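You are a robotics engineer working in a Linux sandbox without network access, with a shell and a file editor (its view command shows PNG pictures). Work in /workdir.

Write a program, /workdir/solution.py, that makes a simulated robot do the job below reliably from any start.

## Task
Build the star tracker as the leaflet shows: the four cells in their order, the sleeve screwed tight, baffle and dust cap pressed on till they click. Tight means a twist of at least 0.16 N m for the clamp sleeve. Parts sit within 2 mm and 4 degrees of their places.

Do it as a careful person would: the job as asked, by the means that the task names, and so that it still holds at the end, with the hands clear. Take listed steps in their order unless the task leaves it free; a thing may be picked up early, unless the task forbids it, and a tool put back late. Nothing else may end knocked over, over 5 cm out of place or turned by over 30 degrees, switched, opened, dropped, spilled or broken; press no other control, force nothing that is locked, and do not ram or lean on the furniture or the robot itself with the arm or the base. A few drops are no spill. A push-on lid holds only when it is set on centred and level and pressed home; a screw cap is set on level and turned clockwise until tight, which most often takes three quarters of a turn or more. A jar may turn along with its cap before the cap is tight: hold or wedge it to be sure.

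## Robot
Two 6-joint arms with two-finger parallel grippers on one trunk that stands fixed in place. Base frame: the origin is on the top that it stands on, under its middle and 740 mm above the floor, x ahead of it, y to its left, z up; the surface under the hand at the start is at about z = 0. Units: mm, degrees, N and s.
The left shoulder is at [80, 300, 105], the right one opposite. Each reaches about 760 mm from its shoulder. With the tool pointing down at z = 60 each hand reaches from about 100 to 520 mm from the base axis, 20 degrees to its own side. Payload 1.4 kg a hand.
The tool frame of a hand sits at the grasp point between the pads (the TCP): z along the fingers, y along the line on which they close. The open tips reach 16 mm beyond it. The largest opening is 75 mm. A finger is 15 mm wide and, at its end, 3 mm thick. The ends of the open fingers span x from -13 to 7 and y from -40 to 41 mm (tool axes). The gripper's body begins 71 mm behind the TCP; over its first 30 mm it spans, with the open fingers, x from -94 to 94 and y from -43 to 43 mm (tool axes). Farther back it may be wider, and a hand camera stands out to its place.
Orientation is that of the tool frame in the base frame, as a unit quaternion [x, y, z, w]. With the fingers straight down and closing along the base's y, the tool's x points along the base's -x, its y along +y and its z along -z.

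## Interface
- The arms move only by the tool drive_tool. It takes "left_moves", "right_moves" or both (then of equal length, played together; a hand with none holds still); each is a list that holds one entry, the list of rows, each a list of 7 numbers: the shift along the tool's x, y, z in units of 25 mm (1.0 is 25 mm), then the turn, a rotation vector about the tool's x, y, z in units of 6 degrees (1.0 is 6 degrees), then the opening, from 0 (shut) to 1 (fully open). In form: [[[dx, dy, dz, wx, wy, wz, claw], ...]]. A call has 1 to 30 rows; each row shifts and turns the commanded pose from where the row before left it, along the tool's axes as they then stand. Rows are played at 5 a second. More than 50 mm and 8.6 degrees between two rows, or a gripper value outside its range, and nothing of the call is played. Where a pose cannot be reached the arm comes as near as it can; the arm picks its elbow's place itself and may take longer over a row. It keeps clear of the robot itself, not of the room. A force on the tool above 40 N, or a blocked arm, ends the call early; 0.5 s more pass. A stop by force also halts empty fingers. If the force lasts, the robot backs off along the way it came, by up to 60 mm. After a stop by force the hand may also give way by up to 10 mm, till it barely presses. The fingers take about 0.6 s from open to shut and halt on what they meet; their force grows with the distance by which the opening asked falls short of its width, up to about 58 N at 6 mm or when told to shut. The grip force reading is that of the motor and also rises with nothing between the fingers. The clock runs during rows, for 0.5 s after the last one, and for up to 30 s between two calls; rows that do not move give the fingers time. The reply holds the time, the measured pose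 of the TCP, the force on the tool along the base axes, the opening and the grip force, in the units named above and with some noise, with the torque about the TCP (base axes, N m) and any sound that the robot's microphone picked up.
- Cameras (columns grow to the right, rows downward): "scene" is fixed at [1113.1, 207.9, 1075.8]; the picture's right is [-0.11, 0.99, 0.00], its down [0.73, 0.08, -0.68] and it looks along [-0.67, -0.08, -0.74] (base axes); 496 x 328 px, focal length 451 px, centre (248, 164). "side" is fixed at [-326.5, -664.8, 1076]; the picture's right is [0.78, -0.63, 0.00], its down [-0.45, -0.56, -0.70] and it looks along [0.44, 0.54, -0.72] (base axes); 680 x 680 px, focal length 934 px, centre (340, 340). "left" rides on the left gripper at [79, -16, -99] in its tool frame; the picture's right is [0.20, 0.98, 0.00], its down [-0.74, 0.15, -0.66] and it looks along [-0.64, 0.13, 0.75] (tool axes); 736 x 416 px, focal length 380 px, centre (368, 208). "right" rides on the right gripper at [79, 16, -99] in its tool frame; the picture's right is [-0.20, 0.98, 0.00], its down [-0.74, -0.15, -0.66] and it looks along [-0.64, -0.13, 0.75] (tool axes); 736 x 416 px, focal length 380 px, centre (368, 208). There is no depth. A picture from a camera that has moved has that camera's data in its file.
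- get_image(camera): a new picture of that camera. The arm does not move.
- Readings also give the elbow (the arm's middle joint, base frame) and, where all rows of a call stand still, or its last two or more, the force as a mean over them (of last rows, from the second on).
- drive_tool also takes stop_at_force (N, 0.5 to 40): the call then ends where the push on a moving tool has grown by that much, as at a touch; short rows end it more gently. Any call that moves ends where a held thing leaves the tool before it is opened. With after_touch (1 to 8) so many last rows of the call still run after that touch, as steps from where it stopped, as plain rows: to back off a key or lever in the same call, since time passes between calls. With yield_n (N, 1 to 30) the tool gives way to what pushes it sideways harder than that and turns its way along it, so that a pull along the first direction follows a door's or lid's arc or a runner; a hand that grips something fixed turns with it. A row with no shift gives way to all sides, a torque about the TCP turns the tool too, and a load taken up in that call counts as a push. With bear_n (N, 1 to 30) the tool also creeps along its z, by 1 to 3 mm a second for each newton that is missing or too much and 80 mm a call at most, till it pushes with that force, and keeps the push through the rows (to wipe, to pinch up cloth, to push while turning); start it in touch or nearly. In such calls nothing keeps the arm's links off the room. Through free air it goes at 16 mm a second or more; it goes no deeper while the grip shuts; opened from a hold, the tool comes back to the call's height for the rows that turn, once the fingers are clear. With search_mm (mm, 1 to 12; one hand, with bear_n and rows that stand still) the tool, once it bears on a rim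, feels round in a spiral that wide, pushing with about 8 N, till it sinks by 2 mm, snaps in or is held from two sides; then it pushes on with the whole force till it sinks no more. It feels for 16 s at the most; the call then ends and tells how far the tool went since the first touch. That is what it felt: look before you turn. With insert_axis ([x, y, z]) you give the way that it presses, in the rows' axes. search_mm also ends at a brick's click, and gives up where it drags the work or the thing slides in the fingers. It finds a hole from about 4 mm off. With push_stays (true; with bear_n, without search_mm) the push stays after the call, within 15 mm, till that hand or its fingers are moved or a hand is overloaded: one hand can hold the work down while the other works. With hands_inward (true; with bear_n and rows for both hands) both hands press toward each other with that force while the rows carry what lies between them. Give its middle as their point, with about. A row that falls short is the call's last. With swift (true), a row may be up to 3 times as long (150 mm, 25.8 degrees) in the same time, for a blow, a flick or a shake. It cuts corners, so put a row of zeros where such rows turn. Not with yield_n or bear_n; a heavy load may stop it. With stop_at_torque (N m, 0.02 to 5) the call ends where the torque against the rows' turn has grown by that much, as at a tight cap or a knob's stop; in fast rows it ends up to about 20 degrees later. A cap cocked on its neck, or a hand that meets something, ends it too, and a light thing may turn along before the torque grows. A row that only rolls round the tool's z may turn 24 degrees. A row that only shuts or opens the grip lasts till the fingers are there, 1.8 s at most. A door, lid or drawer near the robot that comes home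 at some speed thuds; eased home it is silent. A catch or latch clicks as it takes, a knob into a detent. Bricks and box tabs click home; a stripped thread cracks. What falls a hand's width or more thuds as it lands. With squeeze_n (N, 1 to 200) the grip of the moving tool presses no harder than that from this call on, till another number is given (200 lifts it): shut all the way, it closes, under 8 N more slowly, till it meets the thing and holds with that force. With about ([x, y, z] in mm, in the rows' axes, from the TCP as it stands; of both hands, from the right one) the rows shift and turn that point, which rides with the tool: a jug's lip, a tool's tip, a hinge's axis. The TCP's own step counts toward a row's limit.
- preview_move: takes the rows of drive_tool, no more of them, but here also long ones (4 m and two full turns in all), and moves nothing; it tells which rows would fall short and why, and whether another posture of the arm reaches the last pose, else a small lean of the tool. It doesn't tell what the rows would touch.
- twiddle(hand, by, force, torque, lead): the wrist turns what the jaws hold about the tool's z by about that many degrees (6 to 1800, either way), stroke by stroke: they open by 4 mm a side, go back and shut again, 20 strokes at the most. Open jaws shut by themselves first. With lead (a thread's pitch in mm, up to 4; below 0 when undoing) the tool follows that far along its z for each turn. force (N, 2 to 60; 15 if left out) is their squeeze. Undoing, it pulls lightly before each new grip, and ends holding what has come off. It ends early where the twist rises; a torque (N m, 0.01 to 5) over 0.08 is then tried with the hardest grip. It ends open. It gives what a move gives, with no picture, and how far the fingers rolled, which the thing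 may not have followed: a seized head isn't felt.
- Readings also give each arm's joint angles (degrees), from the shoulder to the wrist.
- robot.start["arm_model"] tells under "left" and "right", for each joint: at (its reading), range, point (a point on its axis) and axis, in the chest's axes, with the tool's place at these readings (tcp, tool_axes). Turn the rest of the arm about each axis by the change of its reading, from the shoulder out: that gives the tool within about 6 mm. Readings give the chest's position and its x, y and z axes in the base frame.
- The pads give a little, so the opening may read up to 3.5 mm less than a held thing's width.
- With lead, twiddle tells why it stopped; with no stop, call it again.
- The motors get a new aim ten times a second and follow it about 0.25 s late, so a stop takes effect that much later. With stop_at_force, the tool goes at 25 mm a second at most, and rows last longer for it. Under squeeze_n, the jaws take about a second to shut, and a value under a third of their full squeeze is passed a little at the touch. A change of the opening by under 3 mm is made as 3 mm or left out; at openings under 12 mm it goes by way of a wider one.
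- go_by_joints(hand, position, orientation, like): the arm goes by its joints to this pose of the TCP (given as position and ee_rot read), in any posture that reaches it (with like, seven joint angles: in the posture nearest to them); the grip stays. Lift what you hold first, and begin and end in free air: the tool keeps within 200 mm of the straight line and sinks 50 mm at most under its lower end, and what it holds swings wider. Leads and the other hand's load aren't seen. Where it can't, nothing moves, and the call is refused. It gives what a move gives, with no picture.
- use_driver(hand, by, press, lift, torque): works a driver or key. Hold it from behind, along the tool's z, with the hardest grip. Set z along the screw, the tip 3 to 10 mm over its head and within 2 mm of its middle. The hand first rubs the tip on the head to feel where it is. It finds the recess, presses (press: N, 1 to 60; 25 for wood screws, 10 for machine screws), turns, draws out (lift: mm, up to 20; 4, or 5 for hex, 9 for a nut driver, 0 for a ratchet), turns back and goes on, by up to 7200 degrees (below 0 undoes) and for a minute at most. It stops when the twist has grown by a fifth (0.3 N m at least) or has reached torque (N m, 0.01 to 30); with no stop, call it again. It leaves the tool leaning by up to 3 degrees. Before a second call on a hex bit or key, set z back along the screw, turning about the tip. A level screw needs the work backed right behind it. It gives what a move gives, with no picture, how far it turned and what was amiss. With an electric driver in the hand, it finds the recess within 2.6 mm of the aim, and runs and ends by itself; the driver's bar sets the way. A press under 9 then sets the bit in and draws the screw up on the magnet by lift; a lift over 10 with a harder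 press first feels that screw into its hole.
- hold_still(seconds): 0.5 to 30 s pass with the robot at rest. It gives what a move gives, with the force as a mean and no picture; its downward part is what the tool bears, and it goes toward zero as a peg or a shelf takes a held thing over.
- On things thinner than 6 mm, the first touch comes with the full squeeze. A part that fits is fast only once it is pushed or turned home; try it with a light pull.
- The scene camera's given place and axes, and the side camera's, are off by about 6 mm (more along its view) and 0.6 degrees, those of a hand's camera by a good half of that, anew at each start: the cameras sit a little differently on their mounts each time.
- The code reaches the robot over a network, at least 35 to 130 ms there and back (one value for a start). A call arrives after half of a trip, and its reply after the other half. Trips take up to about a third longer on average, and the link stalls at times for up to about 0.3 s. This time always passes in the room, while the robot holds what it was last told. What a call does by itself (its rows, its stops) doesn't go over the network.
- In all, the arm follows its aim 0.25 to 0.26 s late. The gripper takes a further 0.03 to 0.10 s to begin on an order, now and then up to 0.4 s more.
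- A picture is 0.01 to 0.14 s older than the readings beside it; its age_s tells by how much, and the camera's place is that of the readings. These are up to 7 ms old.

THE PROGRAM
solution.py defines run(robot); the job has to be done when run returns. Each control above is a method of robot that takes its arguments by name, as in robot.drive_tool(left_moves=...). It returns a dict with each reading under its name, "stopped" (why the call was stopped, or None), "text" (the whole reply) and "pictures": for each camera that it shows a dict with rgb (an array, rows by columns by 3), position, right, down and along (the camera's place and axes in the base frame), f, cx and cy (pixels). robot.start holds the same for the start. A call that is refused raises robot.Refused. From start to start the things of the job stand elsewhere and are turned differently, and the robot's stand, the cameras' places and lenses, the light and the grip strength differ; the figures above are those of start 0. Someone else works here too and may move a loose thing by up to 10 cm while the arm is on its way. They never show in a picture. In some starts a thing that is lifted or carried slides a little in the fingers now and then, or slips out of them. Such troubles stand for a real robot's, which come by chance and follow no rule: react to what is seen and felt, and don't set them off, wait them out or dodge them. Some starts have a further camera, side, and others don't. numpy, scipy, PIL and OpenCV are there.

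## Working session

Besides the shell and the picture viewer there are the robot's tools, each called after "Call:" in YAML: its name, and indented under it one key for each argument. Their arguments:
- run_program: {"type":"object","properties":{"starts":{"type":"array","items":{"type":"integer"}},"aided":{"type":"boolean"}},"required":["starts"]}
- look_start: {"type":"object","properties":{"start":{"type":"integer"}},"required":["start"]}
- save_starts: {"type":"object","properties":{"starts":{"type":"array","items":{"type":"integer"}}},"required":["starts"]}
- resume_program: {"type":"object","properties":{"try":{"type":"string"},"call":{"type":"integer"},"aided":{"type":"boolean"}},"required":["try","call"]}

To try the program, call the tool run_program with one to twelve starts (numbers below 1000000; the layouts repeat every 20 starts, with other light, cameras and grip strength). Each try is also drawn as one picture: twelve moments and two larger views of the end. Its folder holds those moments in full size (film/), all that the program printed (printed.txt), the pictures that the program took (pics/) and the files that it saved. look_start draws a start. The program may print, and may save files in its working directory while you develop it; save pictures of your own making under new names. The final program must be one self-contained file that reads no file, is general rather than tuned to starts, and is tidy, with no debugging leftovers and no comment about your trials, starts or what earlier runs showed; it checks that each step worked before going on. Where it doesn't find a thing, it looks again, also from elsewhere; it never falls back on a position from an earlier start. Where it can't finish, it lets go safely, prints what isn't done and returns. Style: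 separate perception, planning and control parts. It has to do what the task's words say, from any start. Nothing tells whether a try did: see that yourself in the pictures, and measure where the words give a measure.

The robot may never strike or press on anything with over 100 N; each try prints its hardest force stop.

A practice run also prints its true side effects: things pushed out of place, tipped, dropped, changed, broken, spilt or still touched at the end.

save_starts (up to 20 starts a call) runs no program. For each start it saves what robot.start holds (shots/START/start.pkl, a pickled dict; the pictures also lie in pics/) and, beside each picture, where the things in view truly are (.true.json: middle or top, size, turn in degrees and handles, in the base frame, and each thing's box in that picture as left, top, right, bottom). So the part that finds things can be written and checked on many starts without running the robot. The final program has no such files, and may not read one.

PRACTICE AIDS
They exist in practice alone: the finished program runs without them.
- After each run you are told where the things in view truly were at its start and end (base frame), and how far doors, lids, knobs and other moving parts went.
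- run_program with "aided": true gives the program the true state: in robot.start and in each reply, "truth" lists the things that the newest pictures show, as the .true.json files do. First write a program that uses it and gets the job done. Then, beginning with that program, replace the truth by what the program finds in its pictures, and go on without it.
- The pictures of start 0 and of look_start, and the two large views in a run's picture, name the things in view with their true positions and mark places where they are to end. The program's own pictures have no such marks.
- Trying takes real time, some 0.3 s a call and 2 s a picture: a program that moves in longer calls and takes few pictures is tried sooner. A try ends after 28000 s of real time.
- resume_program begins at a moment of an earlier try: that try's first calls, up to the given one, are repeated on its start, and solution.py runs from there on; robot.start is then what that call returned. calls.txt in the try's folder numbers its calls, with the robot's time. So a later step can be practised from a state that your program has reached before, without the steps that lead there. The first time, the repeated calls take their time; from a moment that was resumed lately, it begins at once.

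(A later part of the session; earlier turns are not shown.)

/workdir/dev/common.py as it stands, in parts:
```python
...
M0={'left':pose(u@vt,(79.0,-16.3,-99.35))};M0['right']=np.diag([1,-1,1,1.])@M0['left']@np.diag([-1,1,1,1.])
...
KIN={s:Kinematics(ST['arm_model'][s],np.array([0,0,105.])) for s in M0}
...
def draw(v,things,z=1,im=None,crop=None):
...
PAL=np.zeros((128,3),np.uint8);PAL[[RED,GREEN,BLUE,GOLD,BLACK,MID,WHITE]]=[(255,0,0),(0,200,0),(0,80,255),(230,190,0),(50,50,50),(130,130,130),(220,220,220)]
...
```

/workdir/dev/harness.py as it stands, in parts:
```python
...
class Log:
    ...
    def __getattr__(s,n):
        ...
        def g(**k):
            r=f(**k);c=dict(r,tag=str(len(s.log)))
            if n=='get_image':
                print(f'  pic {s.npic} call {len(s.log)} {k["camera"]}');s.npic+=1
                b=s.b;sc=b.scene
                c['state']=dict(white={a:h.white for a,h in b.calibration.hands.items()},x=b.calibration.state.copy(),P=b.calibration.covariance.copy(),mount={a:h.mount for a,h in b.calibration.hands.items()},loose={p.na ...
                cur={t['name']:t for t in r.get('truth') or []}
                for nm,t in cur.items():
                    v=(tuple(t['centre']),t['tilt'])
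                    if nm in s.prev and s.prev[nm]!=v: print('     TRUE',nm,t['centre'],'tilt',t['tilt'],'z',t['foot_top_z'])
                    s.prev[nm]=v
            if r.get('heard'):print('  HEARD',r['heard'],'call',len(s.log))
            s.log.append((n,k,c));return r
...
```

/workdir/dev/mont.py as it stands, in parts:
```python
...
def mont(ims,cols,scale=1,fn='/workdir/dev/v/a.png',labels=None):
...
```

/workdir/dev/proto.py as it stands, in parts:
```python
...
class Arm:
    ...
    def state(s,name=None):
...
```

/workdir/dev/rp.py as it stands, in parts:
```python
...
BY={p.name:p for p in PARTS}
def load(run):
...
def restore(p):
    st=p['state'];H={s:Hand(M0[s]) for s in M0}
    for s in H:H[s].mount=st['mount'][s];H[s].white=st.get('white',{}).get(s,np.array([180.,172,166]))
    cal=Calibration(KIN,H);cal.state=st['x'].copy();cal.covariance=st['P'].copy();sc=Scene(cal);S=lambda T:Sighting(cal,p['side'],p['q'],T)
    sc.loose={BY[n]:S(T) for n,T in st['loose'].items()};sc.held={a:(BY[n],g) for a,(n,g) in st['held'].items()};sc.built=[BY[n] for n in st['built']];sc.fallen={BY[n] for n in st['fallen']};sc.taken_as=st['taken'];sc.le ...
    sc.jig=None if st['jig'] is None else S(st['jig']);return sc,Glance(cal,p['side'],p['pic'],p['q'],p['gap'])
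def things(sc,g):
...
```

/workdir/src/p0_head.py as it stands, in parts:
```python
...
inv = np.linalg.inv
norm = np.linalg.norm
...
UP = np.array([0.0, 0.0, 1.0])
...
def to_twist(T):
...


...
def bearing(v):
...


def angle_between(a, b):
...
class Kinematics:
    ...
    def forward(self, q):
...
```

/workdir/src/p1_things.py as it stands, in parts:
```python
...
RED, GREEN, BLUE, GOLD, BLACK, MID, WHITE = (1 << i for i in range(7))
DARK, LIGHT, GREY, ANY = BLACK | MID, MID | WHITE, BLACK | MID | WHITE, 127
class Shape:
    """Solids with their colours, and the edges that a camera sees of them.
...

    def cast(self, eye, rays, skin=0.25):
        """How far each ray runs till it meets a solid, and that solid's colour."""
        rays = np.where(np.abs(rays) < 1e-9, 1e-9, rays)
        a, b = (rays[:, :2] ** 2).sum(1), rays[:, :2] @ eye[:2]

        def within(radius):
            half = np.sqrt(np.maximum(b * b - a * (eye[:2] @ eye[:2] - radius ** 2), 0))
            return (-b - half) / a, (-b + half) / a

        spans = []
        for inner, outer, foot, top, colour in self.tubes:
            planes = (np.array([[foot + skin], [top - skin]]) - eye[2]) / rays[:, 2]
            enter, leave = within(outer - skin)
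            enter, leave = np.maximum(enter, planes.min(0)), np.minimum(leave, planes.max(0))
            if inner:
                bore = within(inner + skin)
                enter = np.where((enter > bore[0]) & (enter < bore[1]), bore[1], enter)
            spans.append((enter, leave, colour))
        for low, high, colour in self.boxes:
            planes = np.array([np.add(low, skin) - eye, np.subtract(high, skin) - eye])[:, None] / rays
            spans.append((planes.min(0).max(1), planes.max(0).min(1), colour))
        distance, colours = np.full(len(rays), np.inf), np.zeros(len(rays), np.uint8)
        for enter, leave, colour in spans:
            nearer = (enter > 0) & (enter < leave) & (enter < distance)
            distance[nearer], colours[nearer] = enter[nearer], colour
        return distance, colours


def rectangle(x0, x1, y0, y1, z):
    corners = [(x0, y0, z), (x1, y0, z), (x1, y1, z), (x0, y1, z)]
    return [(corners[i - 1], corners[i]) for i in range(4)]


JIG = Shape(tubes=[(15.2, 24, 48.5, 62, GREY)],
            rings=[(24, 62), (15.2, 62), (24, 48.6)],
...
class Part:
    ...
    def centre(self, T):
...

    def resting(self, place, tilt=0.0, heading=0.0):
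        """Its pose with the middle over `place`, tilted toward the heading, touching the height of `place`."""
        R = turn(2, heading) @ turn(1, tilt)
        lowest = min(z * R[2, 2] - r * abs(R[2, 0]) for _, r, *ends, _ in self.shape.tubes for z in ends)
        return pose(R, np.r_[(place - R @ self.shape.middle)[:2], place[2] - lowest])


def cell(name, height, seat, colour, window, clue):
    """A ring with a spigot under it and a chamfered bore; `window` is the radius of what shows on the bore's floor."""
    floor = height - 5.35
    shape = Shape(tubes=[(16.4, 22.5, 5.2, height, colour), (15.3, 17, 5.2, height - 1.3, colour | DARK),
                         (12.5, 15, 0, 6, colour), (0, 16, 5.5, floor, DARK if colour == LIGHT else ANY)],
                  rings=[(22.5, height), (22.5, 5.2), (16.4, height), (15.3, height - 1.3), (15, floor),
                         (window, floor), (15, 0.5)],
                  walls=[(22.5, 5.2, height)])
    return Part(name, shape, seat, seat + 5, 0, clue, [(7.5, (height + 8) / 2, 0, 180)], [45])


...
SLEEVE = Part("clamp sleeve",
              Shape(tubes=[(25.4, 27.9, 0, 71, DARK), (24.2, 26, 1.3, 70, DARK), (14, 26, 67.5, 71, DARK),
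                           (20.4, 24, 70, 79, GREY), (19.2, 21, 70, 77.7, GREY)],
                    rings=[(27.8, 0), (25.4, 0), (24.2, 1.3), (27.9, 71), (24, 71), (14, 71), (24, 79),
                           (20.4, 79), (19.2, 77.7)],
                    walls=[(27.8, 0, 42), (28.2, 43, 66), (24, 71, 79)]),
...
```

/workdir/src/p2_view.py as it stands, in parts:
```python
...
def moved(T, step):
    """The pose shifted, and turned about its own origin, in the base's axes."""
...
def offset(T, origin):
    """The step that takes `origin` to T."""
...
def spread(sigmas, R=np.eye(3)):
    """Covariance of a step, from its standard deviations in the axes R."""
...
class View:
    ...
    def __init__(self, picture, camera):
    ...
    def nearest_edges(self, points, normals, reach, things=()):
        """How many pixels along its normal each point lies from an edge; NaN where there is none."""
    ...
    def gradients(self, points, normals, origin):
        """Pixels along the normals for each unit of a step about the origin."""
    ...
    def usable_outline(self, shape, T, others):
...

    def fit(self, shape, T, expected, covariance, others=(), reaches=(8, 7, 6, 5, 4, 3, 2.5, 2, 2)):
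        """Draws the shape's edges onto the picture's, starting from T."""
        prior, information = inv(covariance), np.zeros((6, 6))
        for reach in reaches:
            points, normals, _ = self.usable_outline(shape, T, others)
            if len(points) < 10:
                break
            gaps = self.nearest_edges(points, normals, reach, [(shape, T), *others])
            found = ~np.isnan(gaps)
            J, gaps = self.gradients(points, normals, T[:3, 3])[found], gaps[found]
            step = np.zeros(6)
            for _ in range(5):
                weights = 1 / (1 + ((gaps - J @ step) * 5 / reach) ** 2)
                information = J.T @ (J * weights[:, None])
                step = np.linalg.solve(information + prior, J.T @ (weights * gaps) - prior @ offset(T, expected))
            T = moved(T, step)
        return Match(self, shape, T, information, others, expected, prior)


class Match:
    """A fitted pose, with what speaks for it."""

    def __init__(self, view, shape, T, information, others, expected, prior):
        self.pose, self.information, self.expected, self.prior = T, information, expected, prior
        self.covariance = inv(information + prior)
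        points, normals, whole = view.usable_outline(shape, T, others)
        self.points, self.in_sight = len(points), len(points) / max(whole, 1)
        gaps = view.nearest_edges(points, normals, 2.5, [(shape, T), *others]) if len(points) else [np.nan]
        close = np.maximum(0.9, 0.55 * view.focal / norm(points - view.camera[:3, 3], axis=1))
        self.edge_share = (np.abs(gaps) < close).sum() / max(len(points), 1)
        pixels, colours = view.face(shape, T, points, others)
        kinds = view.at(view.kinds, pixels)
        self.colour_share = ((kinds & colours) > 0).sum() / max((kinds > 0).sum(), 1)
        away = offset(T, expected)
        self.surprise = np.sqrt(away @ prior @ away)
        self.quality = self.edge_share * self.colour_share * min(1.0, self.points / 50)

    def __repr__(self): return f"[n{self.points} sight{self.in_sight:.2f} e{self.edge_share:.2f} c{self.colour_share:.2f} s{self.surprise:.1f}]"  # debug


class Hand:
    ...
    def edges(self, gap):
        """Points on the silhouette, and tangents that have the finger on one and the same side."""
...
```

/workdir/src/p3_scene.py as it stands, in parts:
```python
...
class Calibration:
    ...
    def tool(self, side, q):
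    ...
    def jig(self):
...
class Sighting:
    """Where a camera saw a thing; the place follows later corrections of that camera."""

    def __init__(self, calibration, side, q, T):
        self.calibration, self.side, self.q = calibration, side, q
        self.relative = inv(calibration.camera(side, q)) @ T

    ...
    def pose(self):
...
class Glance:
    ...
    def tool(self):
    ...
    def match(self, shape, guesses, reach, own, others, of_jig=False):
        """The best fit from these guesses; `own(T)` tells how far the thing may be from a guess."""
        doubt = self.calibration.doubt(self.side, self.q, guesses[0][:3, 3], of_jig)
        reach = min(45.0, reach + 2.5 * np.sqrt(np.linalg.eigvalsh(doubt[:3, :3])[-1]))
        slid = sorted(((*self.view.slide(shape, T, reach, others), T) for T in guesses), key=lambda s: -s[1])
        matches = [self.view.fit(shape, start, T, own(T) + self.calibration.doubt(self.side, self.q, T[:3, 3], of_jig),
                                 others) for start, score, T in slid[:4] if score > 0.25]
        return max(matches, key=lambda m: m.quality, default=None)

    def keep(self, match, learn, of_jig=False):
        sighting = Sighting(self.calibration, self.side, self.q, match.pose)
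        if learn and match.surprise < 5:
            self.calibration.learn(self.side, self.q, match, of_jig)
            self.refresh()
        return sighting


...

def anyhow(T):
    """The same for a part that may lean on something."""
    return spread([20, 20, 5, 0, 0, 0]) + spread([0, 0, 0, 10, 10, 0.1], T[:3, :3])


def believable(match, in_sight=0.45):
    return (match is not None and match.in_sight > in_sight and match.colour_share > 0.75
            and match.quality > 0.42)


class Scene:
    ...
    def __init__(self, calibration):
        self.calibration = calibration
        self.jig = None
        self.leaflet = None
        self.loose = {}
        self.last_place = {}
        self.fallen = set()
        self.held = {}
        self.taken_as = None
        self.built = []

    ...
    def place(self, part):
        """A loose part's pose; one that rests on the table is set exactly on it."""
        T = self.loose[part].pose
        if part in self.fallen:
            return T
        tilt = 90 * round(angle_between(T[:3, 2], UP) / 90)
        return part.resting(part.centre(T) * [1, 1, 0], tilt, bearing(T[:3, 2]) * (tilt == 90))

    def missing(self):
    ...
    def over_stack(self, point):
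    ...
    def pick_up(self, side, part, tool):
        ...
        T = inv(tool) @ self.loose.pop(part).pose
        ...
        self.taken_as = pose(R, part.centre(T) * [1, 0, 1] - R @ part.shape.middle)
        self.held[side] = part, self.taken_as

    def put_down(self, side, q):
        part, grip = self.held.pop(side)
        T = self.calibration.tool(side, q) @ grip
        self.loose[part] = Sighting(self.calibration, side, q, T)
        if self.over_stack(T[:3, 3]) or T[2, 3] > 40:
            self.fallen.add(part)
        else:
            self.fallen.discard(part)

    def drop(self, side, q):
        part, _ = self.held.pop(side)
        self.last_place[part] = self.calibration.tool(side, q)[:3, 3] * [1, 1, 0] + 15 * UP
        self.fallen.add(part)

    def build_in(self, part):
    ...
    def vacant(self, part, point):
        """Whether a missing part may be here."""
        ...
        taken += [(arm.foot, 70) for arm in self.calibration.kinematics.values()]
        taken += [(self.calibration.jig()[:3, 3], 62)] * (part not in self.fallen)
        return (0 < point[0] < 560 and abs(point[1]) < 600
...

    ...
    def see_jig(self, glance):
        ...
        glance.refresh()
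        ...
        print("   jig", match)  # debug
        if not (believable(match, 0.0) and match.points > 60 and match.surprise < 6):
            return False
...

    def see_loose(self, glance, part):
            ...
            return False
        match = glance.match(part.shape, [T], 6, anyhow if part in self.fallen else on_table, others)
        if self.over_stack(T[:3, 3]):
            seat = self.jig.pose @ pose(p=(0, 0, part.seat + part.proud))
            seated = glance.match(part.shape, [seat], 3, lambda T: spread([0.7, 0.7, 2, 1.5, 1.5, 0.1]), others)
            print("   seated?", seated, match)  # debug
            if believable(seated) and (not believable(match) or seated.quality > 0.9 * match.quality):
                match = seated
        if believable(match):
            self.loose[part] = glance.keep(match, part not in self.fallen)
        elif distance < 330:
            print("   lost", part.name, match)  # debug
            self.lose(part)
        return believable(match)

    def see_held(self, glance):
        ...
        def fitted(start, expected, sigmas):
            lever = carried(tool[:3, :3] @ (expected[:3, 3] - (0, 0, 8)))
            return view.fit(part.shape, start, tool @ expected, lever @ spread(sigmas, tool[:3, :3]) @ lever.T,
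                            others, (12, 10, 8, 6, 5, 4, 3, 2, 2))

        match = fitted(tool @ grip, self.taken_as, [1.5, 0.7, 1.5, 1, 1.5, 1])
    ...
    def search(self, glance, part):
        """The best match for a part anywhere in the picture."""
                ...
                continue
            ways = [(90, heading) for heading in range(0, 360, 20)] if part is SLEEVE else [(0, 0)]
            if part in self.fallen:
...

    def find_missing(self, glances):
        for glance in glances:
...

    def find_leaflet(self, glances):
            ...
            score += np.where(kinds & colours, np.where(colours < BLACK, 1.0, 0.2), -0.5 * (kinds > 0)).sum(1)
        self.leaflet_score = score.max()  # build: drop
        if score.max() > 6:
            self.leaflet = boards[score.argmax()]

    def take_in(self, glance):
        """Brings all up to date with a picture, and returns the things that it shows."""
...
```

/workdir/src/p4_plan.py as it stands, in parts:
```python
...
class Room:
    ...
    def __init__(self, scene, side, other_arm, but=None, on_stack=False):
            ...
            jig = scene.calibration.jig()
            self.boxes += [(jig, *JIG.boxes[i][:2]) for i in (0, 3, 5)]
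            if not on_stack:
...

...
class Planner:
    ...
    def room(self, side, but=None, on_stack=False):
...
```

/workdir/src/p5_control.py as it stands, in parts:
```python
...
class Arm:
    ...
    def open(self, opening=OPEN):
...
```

```bash
cd /workdir; python3 - <<'E'
p='src/p1_things.py';s=open(p).read()
a=s.index('JIG = Shape(');b=s.index('MAST = ')
s=s[:a]+'''PLATE = (-60.2, -70.2, 0.5), (60.2, 70.2, 6.5)
HOUSING = (-36.2, -36.2, 0), (36.2, 36.2, 45)
CLAMPS = (-13, -52, 0), (13, 52, 21)
JIG = Shape(tubes=[(16.4, 24, 51.5, 62, GREY), (15.4, 21, 48, 60.6, GREY), (0, 16, 48, 56, ANY)],
            rings=[(23.9, 62), (16.4, 62), (15.4, 60.6), (24, 51.5)],
            walls=[(24, 51.5, 62)],
            boxes=[(*PLATE, DARK), (*HOUSING, GOLD | DARK), (*CLAMPS, GREY),
                   ((-33.1, -33.1, 0), (33.1, 33.1, 48.1), GOLD | DARK),
                   ((-57.8, -50.3, 6), (-46.6, 50.3, 7.8), GREY), ((-36.4, -22, 14), (-35, 22, 38), GREY)],
            lines=rectangle(-60.2, 60.2, 70.2, 6.5) + rectangle(-60.2, 60.2, 70.2, 0.5)
            + rectangle(-57.8, -46.6, 50.3, 7.8) + rectangle(-36.2, 36.2, 36.2, 45)
            + rectangle(-33.1, 33.1, 33.1, 48.1) + rectangle(-7.1, 7.1, 7.1, 56))

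'''+s[b:]
s=s.replace('''def rectangle(x0, x1, y0, y1, z):
    corners = [(x0, y0, z), (x1, y0, z), (x1, y1, z), (x0, y1, z)]''','''def rectangle(x0, x1, y, z):
    corners = [(x0, -y, z), (x1, -y, z), (x1, y, z), (x0, y, z)]''')
s=s.replace("(window, floor), (15, 0.5)],","(window, floor), (15, 0.5)],")
open(p,'w').write(s)
p='src/p4_plan.py';s=open(p).read()
s=s.replace("self.boxes += [(jig, *JIG.boxes[i][:2]) for i in (0, 3, 5)]","self.boxes += [(jig, *box[:2]) for box in JIG.boxes[:4]]")
open(p,'w').write(s)
E
cd dev; export OMP_NUM_THREADS=1 OPENBLAS_NUM_THREADS=1; python3 rp.py 024_start41 "[43,44,46,19]" 1 | paste -s; python3 rp.py 024_start52 "[54,55,49,51]" 1| paste -s; python3 rp.py 024_start42 "[56,61,64,66,72,73,79,83,87]" 1 None 3| paste -s;  python3 rp.py 024_start44 "[19]" 1; python3 rp.py 024_start41 "[19,20,21,22]" 3 "(230,500,30,260)" 2
```

```text
pic 43	   held [n266 sight0.82 e0.94 c1.00 s5.1]	   slid? [n266 sight0.82 e0.96 c1.00 s4.1]	   jig [n190 sight0.87 e0.74 c0.97 s2.9]	pic 44	   held [n265 sight0.82 e0.94 c0.96 s3.9]	   slid? [n263 sight0.82 e0.95 c0.97 s3.1]	   jig [n177 sight0.82 e0.60 c0.89 s1.5]	pic 46	   held [n265 sight0.82 e0.93 c0.99 s3.5]	   slid? [n263 sight0.82 e0.96 c1.00 s1.8]	   jig [n198 sight0.84 e0.65 c0.95 s1.4]	pic 19	   held [n179 sight0.83 e0.61 c1.00 s2.8]
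pic 54	   held [n229 sight0.85 e0.90 c1.00 s0.6]	   jig [n145 sight0.23 e0.80 c0.97 s1.1]	pic 55	   held [n229 sight0.85 e0.86 c1.00 s0.5]	   jig [n186 sight0.29 e0.74 c0.96 s1.8]	pic 49	   held [n218 sight0.80 e0.90 c1.00 s1.0]	   jig None	pic 51	   jig [n78 sight0.11 e0.94 c0.99 s2.1]
pic 56	   held [n295 sight0.82 e0.88 c1.00 s1.4]	   jig [n153 sight0.78 e0.66 c0.95 s3.7]	pic 61	   held [n275 sight0.81 e0.89 c0.98 s1.4]	   jig [n152 sight0.71 e0.44 c0.96 s1.4]	pic 64	   held [n278 sight0.82 e0.86 c1.00 s1.4]	   jig [n126 sight0.63 e0.78 c0.98 s1.9]	pic 66	   jig [n169 sight0.63 e0.45 c0.95 s2.8]	   seated? [n349 sight1.00 e0.87 c1.00 s1.7] [n349 sight1.00 e0.87 c1.00 s0.5]	pic 72	   held [n151 sight0.67 e0.70 c0.99 s1.1]	   jig [n293 sight0.50 e0.78 c0.99 s2.5]	pic 73	   held [n149 sight0.67 e0.67 c0.97 s0.9]	   jig [n236 sight0.47 e0.87 c0.99 s1.3]	pic 79	   jig [n113 sight0.28 e0.87 c0.97 s0.9]	   seated? [n204 sight1.00 e0.89 c0.97 s2.9] [n204 sight1.00 e0.89 c0.97 s0.4]	pic 83	   held [n143 sight0.79 e0.75 c0.99 s1.0]	   jig [n140 sight0.23 e0.74 c0.94 s3.9]	pic 87	   held [n143 sight0.79 e0.61 c0.98 s1.1]	   jig [n130 sight0.22 e0.66 c0.94 s3.2]
pic 19
   jig [n256 sight0.52 e0.53 c0.91 s4.8]
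   found thick lens cell [ 178.2 -290.5    2.5   -0.6    0.2    0. ] [n204 sight1.00 e0.91 c0.98 s1.1]
pic 19
   held [n179 sight0.83 e0.61 c1.00 s2.8]
pic 20
   held [n178 sight0.82 e0.93 c0.99 s1.9]
   jig [n321 sight0.67 e0.88 c0.96 s2.1]
pic 21
   held [n178 sight0.82 e0.94 c0.99 s1.9]
   jig [n270 sight0.69 e0.87 c0.96 s1.5]
pic 22
   held [n178 sight0.82 e0.92 c0.99 s1.9]
   jig [n238 sight0.66 e0.73 c0.96 s0.7]
```

View /workdir/dev/v/a.png

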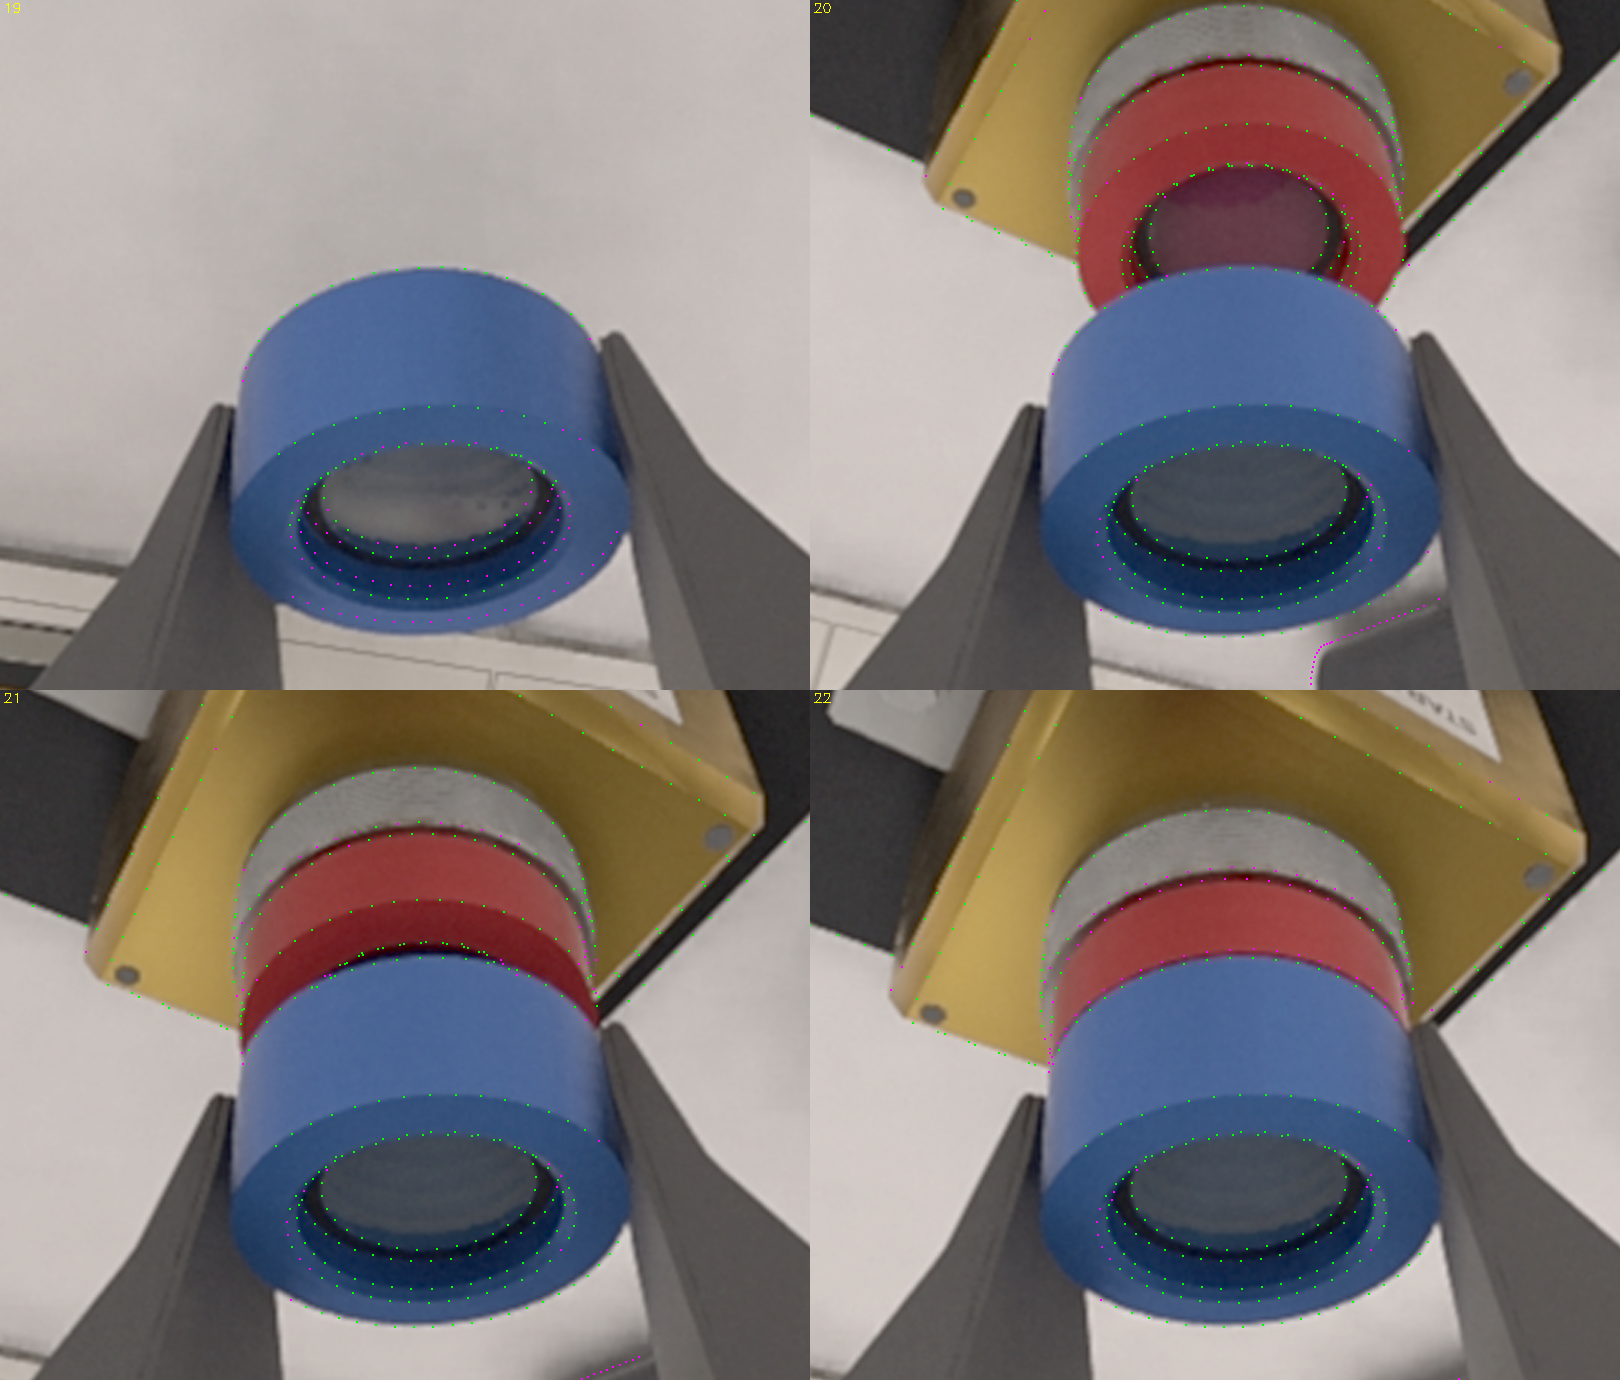

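```bash
cd /workdir; python3 - <<'E'
p='src/p2_view.py';s=open(p).read()
a=s.index('    def fit(self');b=s.index('class Match')
s=s[:a]+'''    def fit(self, shape, T, expected, covariance, others=(), reaches=(8, 7, 6, 5, 4, 3, 2.5, 2, 2)):
        """Draws the shape's edges onto the picture's, starting from T."""
        prior, information = inv(covariance), np.zeros((6, 6))
        for reach in reaches:
            points, normals, _ = self.usable_outline(shape, T, others)
            if len(points) < 10:
                break
            gaps = self.nearest_edges(points, normals, reach, [(shape, T), *others])
            found = ~np.isnan(gaps)
            J, gaps = self.gradients(points, normals, T[:3, 3])[found], gaps[found]
            step = np.zeros(6)
            for _ in range(5):
                weights = 1 / (1 + ((gaps - J @ step) * 5 / reach) ** 2)
                information = J.T @ (J * weights[:, None])
                step = np.linalg.solve(information + prior, J.T @ (weights * gaps) - prior @ offset(T, expected))
            T = moved(T, step)
        return Match(self, shape, T, information, others, expected, covariance)

    def polish(self, match, shape, others):
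        """Shakes a fit in the ways that it is least sure of, in case it has caught on neighbouring edges."""
        for shake in np.random.default_rng(0).normal(size=(6, 6)):
            if not 0.2 < match.edge_share < 0.86:
                break
            loose = np.linalg.cholesky(inv(match.information / (3 * match.points) + match.prior))
            other = self.fit(shape, moved(match.pose, loose @ shake), match.expected, match.covariance, others,
                             (6, 5, 4, 3, 2, 2))
            match = max(match, other, key=lambda m: m.merit)
        return match


'''+s[b:]
s=s.replace('''    def __init__(self, view, shape, T, information, others, expected, prior):
        self.pose, self.information, self.expected, self.prior = T, information, expected, prior
        self.covariance = inv(information + prior)
''','''    def __init__(self, view, shape, T, information, others, expected, covariance):
        self.pose, self.information = T, information
        self.expected, self.covariance, self.prior = expected, covariance, inv(covariance)
''')
s=s.replace("self.surprise = np.sqrt(away @ prior @ away)","self.surprise = np.sqrt(away @ self.prior @ away)")
s=s.replace("min(1.0, self.points / 50)\n","min(1.0, self.points / 50)\n        self.merit = self.quality - 0.002 * self.surprise ** 2\n")
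open(p,'w').write(s)
p='src/p3_scene.py';s=open(p).read()
s=s.replace("        return max(matches, key=lambda m: m.quality, default=None)\n\n    def keep","        return self.view.polish(max(matches, key=lambda m: m.merit), shape, others) if matches else None\n\n    def keep")
s=s.replace('''            return view.fit(part.shape, start, tool @ expected, lever @ spread(sigmas, tool[:3, :3]) @ lever.T,
                            others, (12, 10, 8, 6, 5, 4, 3, 2, 2))
''','''            covariance = lever @ spread(sigmas, tool[:3, :3]) @ lever.T
            return view.polish(view.fit(part.shape, start, tool @ expected, covariance, others), part.shape, others)
''')
open(p,'w').write(s)
E
cd dev; export OMP_NUM_THREADS=1 OPENBLAS_NUM_THREADS=1; cat > t48.py <<'E'
from rp import *
import io,contextlib,re
L=[];t0=time.time();n=0
for run in sys.argv[1:]:
    P=load(run)
    for i,p in enumerate(P):
        if p['state']['jig'] is None or (i>60 and '42' not in run): continue
        sc,g=restore(p);o=io.StringIO();n+=1
        with contextlib.redirect_stdout(o): sc.take_in(g)
        for l in o.getvalue().split('\n'):
            m=re.search(r'(\w+\??) \[n(\d+) sight(\S+) e(\S+) c(\S+) s(\S+?)\]',l)
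            if m: L.append((run[-2:],i,m[1],*map(float,m.groups()[1:])))
            elif l: print(run,i,l)
print('s/pic',(time.time()-t0)/n)
for k in('held','jig','seated?','slid?'):
    a=np.array([l[3:] for l in L if l[2]==k])
    if len(a): print(k,len(a),'e',np.percentile(a[:,2],[0,5,25,50,75]).round(2).tolist(),'s',np.percentile(a[:,4],[50,90,100]),[l[:2]+l[5:6] for l in L if l[2]==k and l[5]<.6])
E
python3 t48.py 024_start41 024_start42 024_start44 024_start52
```

```text
024_start44 19    found thick lens cell [ 179.6 -287.3   11.3   -0.9    0.1    0.1] [n203 sight1.00 e0.92 c0.99 s2.1]
024_start52 45    lost clamp sleeve None
024_start52 45    found clamp sleeve [357.9 201.1  26.7  -1.3  90.3   1.1] [n190 sight0.68 e0.89 c0.99 s1.7]
024_start52 49    jig None
s/pic 0.4547970659878789
held 120 e [0.62, 0.65, 0.87, 0.91, 0.93] s [1.1 3.2 5. ] []
jig 143 e [0.37, 0.6, 0.7, 0.78, 0.86] s [1.6 3.2 5.5] [('42', 59, 0.53), ('42', 60, 0.37), ('42', 61, 0.44), ('42', 85, 0.57), ('52', 59, 0.5)]
seated? 21 e [0.79, 0.79, 0.83, 0.88, 0.9] s [0.4 2.4 2.9] []
slid? 9 e [0.9, 0.91, 0.92, 0.94, 0.95] s [2.7 4.  4.2] []
```

```bash
cd /workdir/dev; export OMP_NUM_THREADS=1 OPENBLAS_NUM_THREADS=1; cat > t49.py <<'E'
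from rp import *
ims=[]
for run,i,c in eval(sys.argv[1]):
    P=load(run);sc,g=restore(P[i]);sc.take_in(g);z=3
    im=draw(g.view,things(sc,g),z);k=cv2.resize(PAL[g.view.kinds],None,fx=z,fy=z,interpolation=0)
    ims+=[m[c[2]*z:c[3]*z,c[0]*z:c[1]*z] for m in(im,k)]
mont(ims,2)
E
python3 t49.py "[('024_start42',59,(270,540,130,400)),('024_start52',59,(230,500,0,200))]"
```

```text
   held [n294 sight0.82 e0.87 c1.00 s1.4]
   jig [n159 sight0.74 e0.53 c0.93 s1.5]
   held [n229 sight0.85 e0.93 c1.00 s0.5]
   jig [n120 sight0.19 e0.50 c0.84 s1.5]
```

View /workdir/dev/v/a.png

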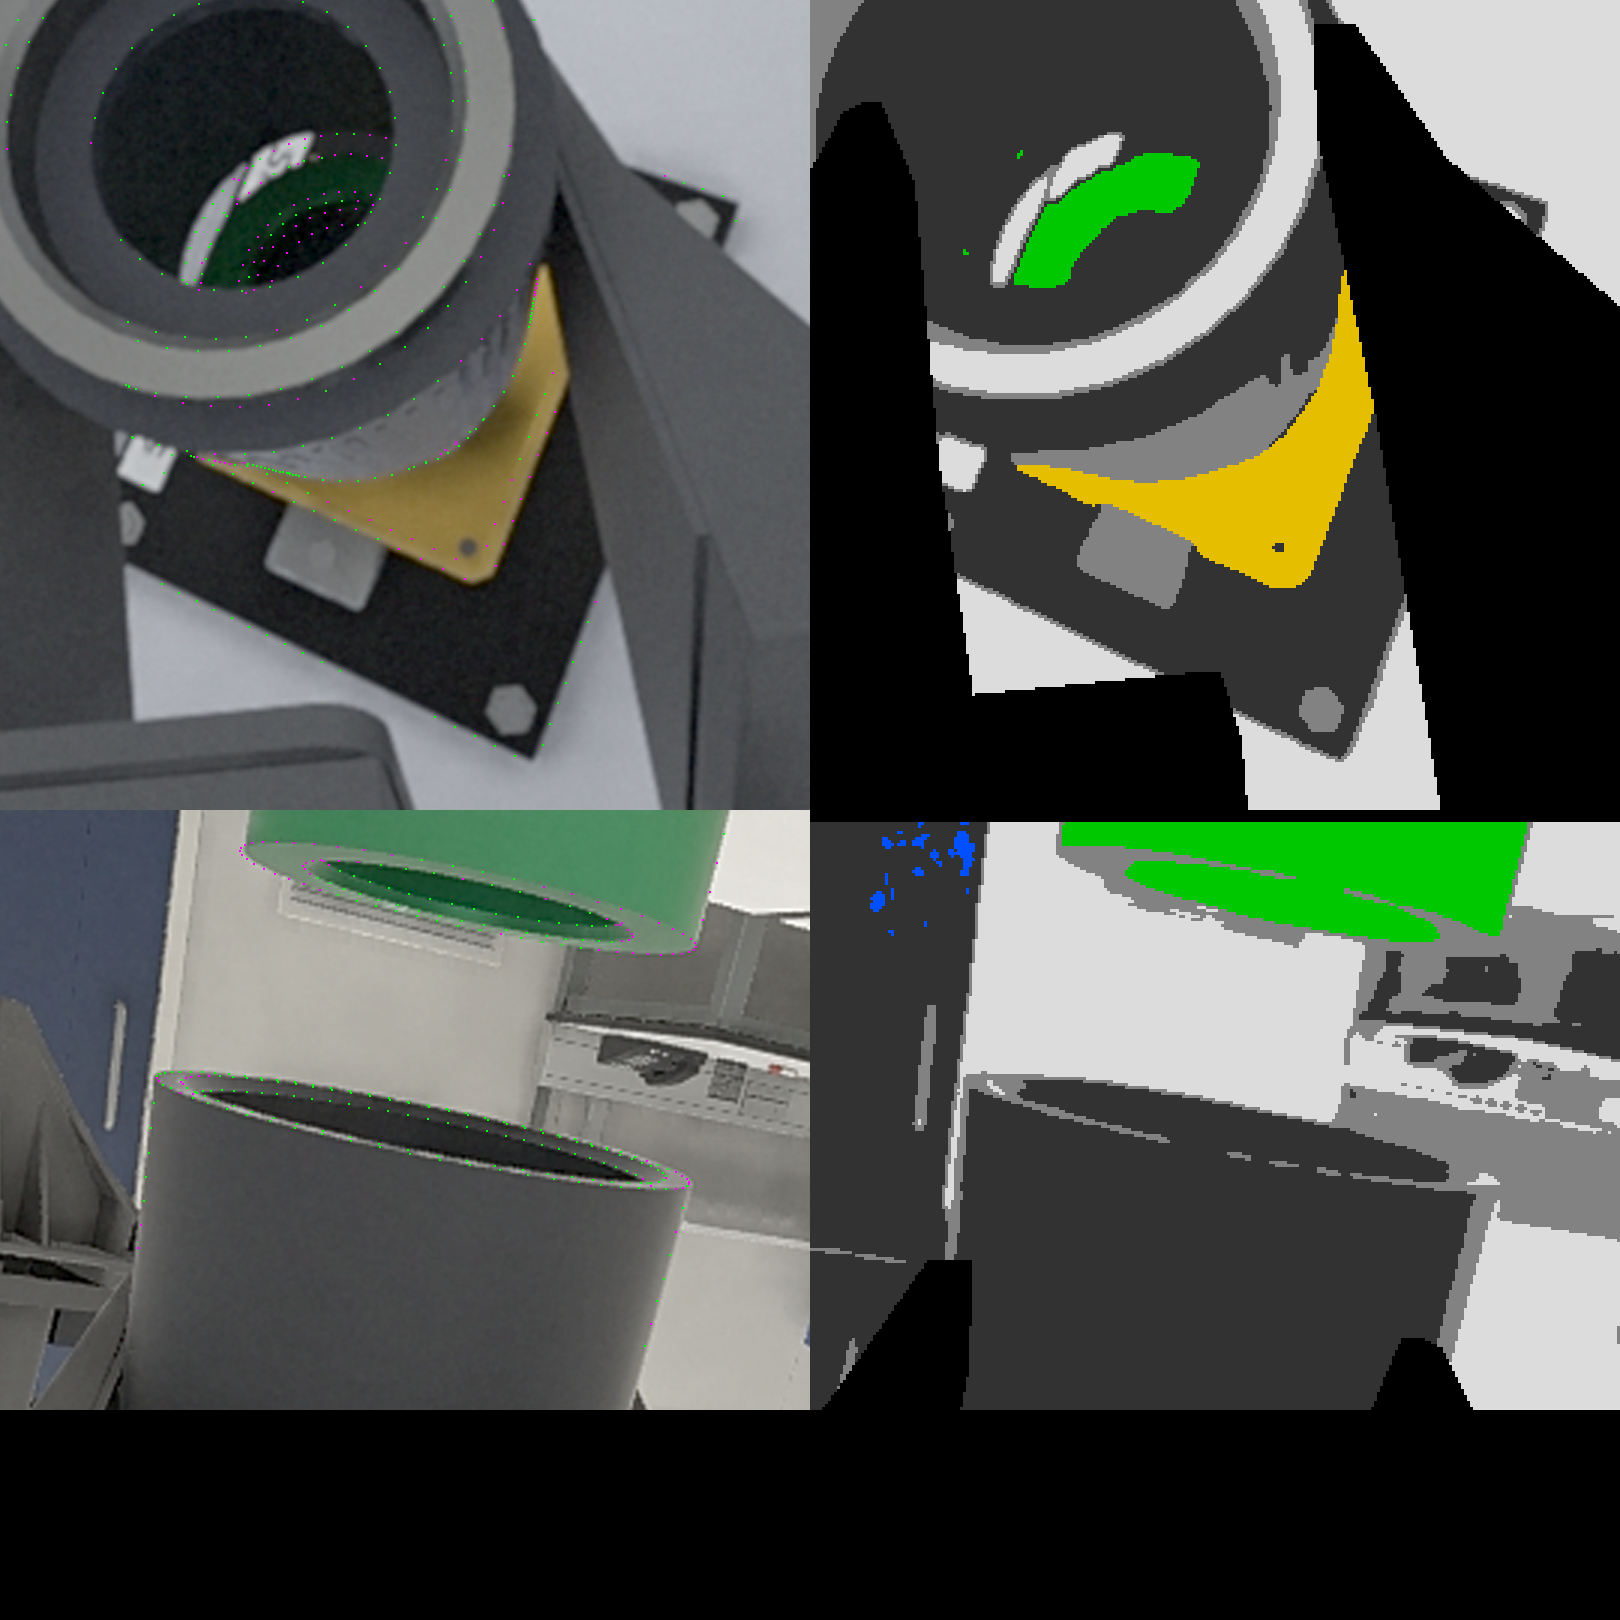

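```bash
cd /workdir; python3 - <<'E'
p='src/p1_things.py';s=open(p).read()
a=s.index('    def cast(self');b=s.index('def rectangle')
s=s[:a]+'''    def cast(self, eye, rays, skin=0.25):
        """How far each ray runs till it meets a solid, and the colours there; grazed faces mirror the room."""
        rays = np.where(np.abs(rays) < 1e-9, 1e-9, rays)
        a, b = (rays[:, :2] ** 2).sum(1), rays[:, :2] @ eye[:2]

        def within(radius):
            half = np.sqrt(np.maximum(b * b - a * (eye[:2] @ eye[:2] - radius ** 2), 0))
            return (-b - half) / a, (-b + half) / a, half / radius

        spans = []
        for inner, outer, foot, top, colour in self.tubes:
            planes = (np.array([[foot + skin], [top - skin]]) - eye[2]) / rays[:, 2]
            enter, leave, steepness = within(outer - skin)
            steepness = np.where(enter > planes.min(0), steepness, np.abs(rays[:, 2]))
            enter, leave = np.maximum(enter, planes.min(0)), np.minimum(leave, planes.max(0))
            if inner:
                bore = within(inner + skin)
                enter = np.where((enter > bore[0]) & (enter < bore[1]), bore[1], enter)
            spans.append((enter, leave, np.where(steepness < 0.3, colour | MID, colour)))
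        for low, high, colour in self.boxes:
            planes = np.array([np.add(low, skin) - eye, np.subtract(high, skin) - eye])[:, None] / rays
            spans.append((planes.min(0).max(1), planes.max(0).min(1), colour))
        distance, colours = np.full(len(rays), np.inf), 0
        for enter, leave, colour in spans:
            nearer = (enter > 0) & (enter < leave) & (enter < distance)
            distance, colours = np.where(nearer, enter, distance), np.where(nearer, colour, colours)
        return distance, colours.astype(np.uint8)


'''+s[b:]
s=s.replace('''    def resting(self, place, tilt=0.0, heading=0.0):''','''    def settled(self, T):
        """The nearest pose in which it stands or lies on the table."""
        tilt = 90 * round(angle_between(T[:3, 2], UP) / 90)
        return self.resting(self.centre(T) * [1, 1, 0], tilt, bearing(T[:3, 2]) * (tilt == 90))

    def resting(self, place, tilt=0.0, heading=0.0):''')
open(p,'w').write(s)

p='src/p3_scene.py';s=open(p).read()
s=s.replace('''    def __init__(self, calibration, side, q, T):
        self.calibration, self.side, self.q = calibration, side, q
        self.relative''','''    def __init__(self, calibration, side, q, T, on_table=False):
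        self.calibration, self.side, self.q, self.on_table = calibration, side, q, on_table
        self.relative''')
s=s.replace('''    def keep(self, match, learn, of_jig=False):
        sighting = Sighting(self.calibration, self.side, self.q, match.pose)
''','''    def keep(self, match, learn, of_jig=False):
        sighting = Sighting(self.calibration, self.side, self.q, match.pose, match.rests)
''')
s=s.replace('''        return self.view.polish(max(matches, key=lambda m: m.merit), shape, others) if matches else None
''','''        if not matches:
            return None
        best = self.view.polish(max(matches, key=lambda m: m.merit), shape, others)
        best.rests = own is on_table
        return best
''')
s=s.replace('''def believable(match, in_sight=0.45):
    return (match is not None and match.in_sight > in_sight and match.colour_share > 0.75
            and match.quality > 0.42)
''','''def believable(match, in_sight=0.45, quality=0.45):
    return (match is not None and match.in_sight > in_sight and match.colour_share > 0.75
            and match.quality > quality)


def likelier(plain, odd):
    """Of two matches the plain one, unless the odd one is clearly better."""
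    return plain if believable(plain) and (not believable(odd) or plain.merit > odd.merit - 0.08) else odd
''')
s=s.replace('''        T = self.loose[part].pose
        if part in self.fallen:
            return T
        tilt = 90 * round(angle_between(T[:3, 2], UP) / 90)
        return part.resting(part.centre(T) * [1, 1, 0], tilt, bearing(T[:3, 2]) * (tilt == 90))
''','''        sighting = self.loose[part]
        return part.settled(sighting.pose) if sighting.on_table else sighting.pose
''')
s=s.replace('''        T = self.calibration.tool(side, q) @ grip
        self.loose[part] = Sighting(self.calibration, side, q, T)
        if self.over_stack(T[:3, 3]) or T[2, 3] > 40:
            self.fallen.add(part)
        else:
            self.fallen.discard(part)
''','''        self.loose[part] = Sighting(self.calibration, side, q, self.calibration.tool(side, q) @ grip)
''')
s=s.replace('''        self.last_place[part] = self.calibration.tool(side, q)[:3, 3] * [1, 1, 0] + 15 * UP
        self.fallen.add(part)
''','''        self.last_place[part] = self.calibration.tool(side, q)[:3, 3] * [1, 1, 0] + 15 * UP
''')
s=s.replace("        self.held[side] = part, self.taken_as\n","        self.held[side] = part, self.taken_as\n        self.handled.add(part)\n")
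s=s.replace("self.fallen = set()","self.handled = set()").replace("(part not in self.fallen)","(part not in self.handled)")
s=s.replace("believable(match, 0.0) and","believable(match, 0.0, 0.33) and")
a=s.index("        match = glance.match(part.shape, [T], 6, anyhow");b=s.index("        elif distance < 330")
s=s[:a]+'''        if self.over_stack(T[:3, 3]):
            seat = self.jig.pose @ pose(p=(0, 0, part.seat + part.proud))
            match = glance.match(part.shape, [seat], 3, on_seat, others)
        else:
            match = glance.match(part.shape, [part.settled(T)], 8, on_table, others)
        if not self.loose[part].on_table or not believable(match):
            match = likelier(match, glance.match(part.shape, [T], 8, anyhow, others))
            print("   loose", part.name, match, match and match.rests)  # debug
        if believable(match):
            self.loose[part] = glance.keep(match, match.rests)
'''+s[b:]
s=s.replace('''def anyhow(T):''','''def on_seat(T):
    """The same for a part that rests in its seat."""
    return spread([0.7, 0.7, 2, 1.5, 1.5, 0.1])


def anyhow(T):''')
a=s.index("            ways = [(90, heading) for heading in range(0, 360, 20)] if");b=s.index("    def find_missing")
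s=s[:a]+'''            lying = [(90, heading) for heading in range(0, 360, 20)]
            ways = [(0, 0), (180, 0)] + lying if part in self.handled else lying if part is SLEEVE else [(0, 0)]
            guesses = [part.resting(point * [1, 1, 0], *way) for way in ways]
            match = glance.match(part.shape, guesses, 25 if len(ways) > 1 else 15, on_table, others)
            if part in self.handled:
                match = likelier(match, glance.match(part.shape, guesses, 25, anyhow, others))
            matches.append(match)
        matches = [m for m in matches if believable(m) and self.vacant(part, part.centre(m.pose))]
        return max(matches, key=lambda m: m.merit, default=None)

'''+s[b:]
s=s.replace("        self.leaflet_score = score.max()  # build: drop\n","")
open(p,'w').write(s)
p='src/p2_view.py';s=open(p).read()
s=s.replace("        self.pose, self.information = T, information\n","        self.pose, self.information, self.rests = T, information, False\n")
open(p,'w').write(s)
p='dev/harness.py';s=open(p).read()
s=s.replace("fallen=[p.name for p in sc.fallen]","fallen=[p.name for p in sc.handled],rests=[p.name for p,v in sc.loose.items() if v.on_table]");open(p,'w').write(s)
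p='dev/rp.py';s=open(p).read()
s=s.replace("sc.fallen={BY[n] for n in st['fallen']};","sc.handled={BY[n] for n in st['fallen']};[setattr(v,'on_table',p.name in st['rests'] if 'rests' in st else p not in sc.handled) for p,v in sc.loose.items()];");open(p,'w').write(s)
E
cd dev; export OMP_NUM_THREADS=1 OPENBLAS_NUM_THREADS=1;python3 t48.py 024_start41 024_start42 024_start44 024_start52 | cut -c1-200
```

```text
024_start44 19    found thick lens cell [ 179.7 -287.6   11.1   -0.7   -0.     0.3] [n204 sight1.00 e0.93 c1.00 s4.8]
024_start52 45    loose clamp sleeve None None
024_start52 45    lost clamp sleeve None
024_start52 45    found clamp sleeve [357.9 201.1  26.7  -1.3  90.3   1.1] [n190 sight0.68 e0.89 c0.99 s1.7]
024_start52 49    jig None
s/pic 0.4867411389642832
held 120 e [0.66, 0.69, 0.88, 0.92, 0.94] s [1.  3.2 5. ] []
jig 143 e [0.37, 0.63, 0.73, 0.83, 0.88] s [1.6 3.2 5.5] [('42', 59, 0.53), ('42', 60, 0.37), ('42', 61, 0.44), ('42', 85, 0.57)]
slid? 9 e [0.9, 0.91, 0.92, 0.94, 0.95] s [2.7 4.  4.2] []
```

```bash
cd /workdir/dev; export OMP_NUM_THREADS=1 OPENBLAS_NUM_THREADS=1; cat > t50.py <<'E'
from rp import *
np.set_printoptions(precision=2)
for run in sys.argv[1:]:
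    P=load(run);E=[]
    for i,p in enumerate(P):
        pic=p['pic'];C=pose(Rotation.from_matrix(np.array([pic[k] for k in('right','down','along')]).T).as_matrix(),pic['position'])
        T=KIN[p['side']].forward(p['q']);d=to_twist(inv(T@M0[p['side']])@C);E.append([norm(d[:3]),norm(d[3:])])
    E=np.array(E);print(run,np.median(E,0),E.max(0),E.argmax(0),E[19])
P=load('024_start44');p=P[19];sc,g=restore(p);print(p['q'],sc.calibration.state[:12],sc.calibration.state[24:]);x=sc.calibration.state.copy();print(sc.see_jig(g));print(sc.calibration.state-x,to_twist(sc.jig.pose))
sc.take_in(g);mont([draw(g.view,things(sc,g),2)],1)
E
python3 t50.py 024_start41 024_start42 024_start44 024_start52
```

```text
024_start41 [0.53 0.13] [1.11 0.21] [21 51] [0.7 0.1]
024_start42 [0.97 0.15] [1.34 0.22] [29 69] [1.03 0.12]
024_start44 [0.69 0.09] [1.01 0.14] [5 6] [0.17 0.1 ]
024_start52 [0.56 0.09] [0.97 0.21] [37 30] [0.68 0.06]
[-78.13  39.48  60.79  54.8   -4.69  13.19] [ 0.36 -0.56  0.16  0.19 -0.79 -0.87 -0.02 -0.07  0.09 -0.17  0.09 -0.01] [ 281.1  -179.29   -0.11]
   jig [n278 sight0.56 e0.86 c0.96 s5.5]
True
[0. 0. 0. 0. 0. 0. 0. 0. 0. 0. 0. 0. 0. 0. 0. 0. 0. 0. 0. 0. 0. 0. 0. 0. 0. 0. 0.] [ 283.02 -182.49   10.48   -0.71   -0.29   -0.29]
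   jig [n278 sight0.56 e0.86 c0.96 s5.5]
   loose thin lens cell [n202 sight1.00 e0.63 c0.59 s2.0] False
   found thick lens cell [ 179.73 -287.58   11.08   -0.73   -0.03    0.32] [n204 sight1.00 e0.93 c1.00 s4.8]
```

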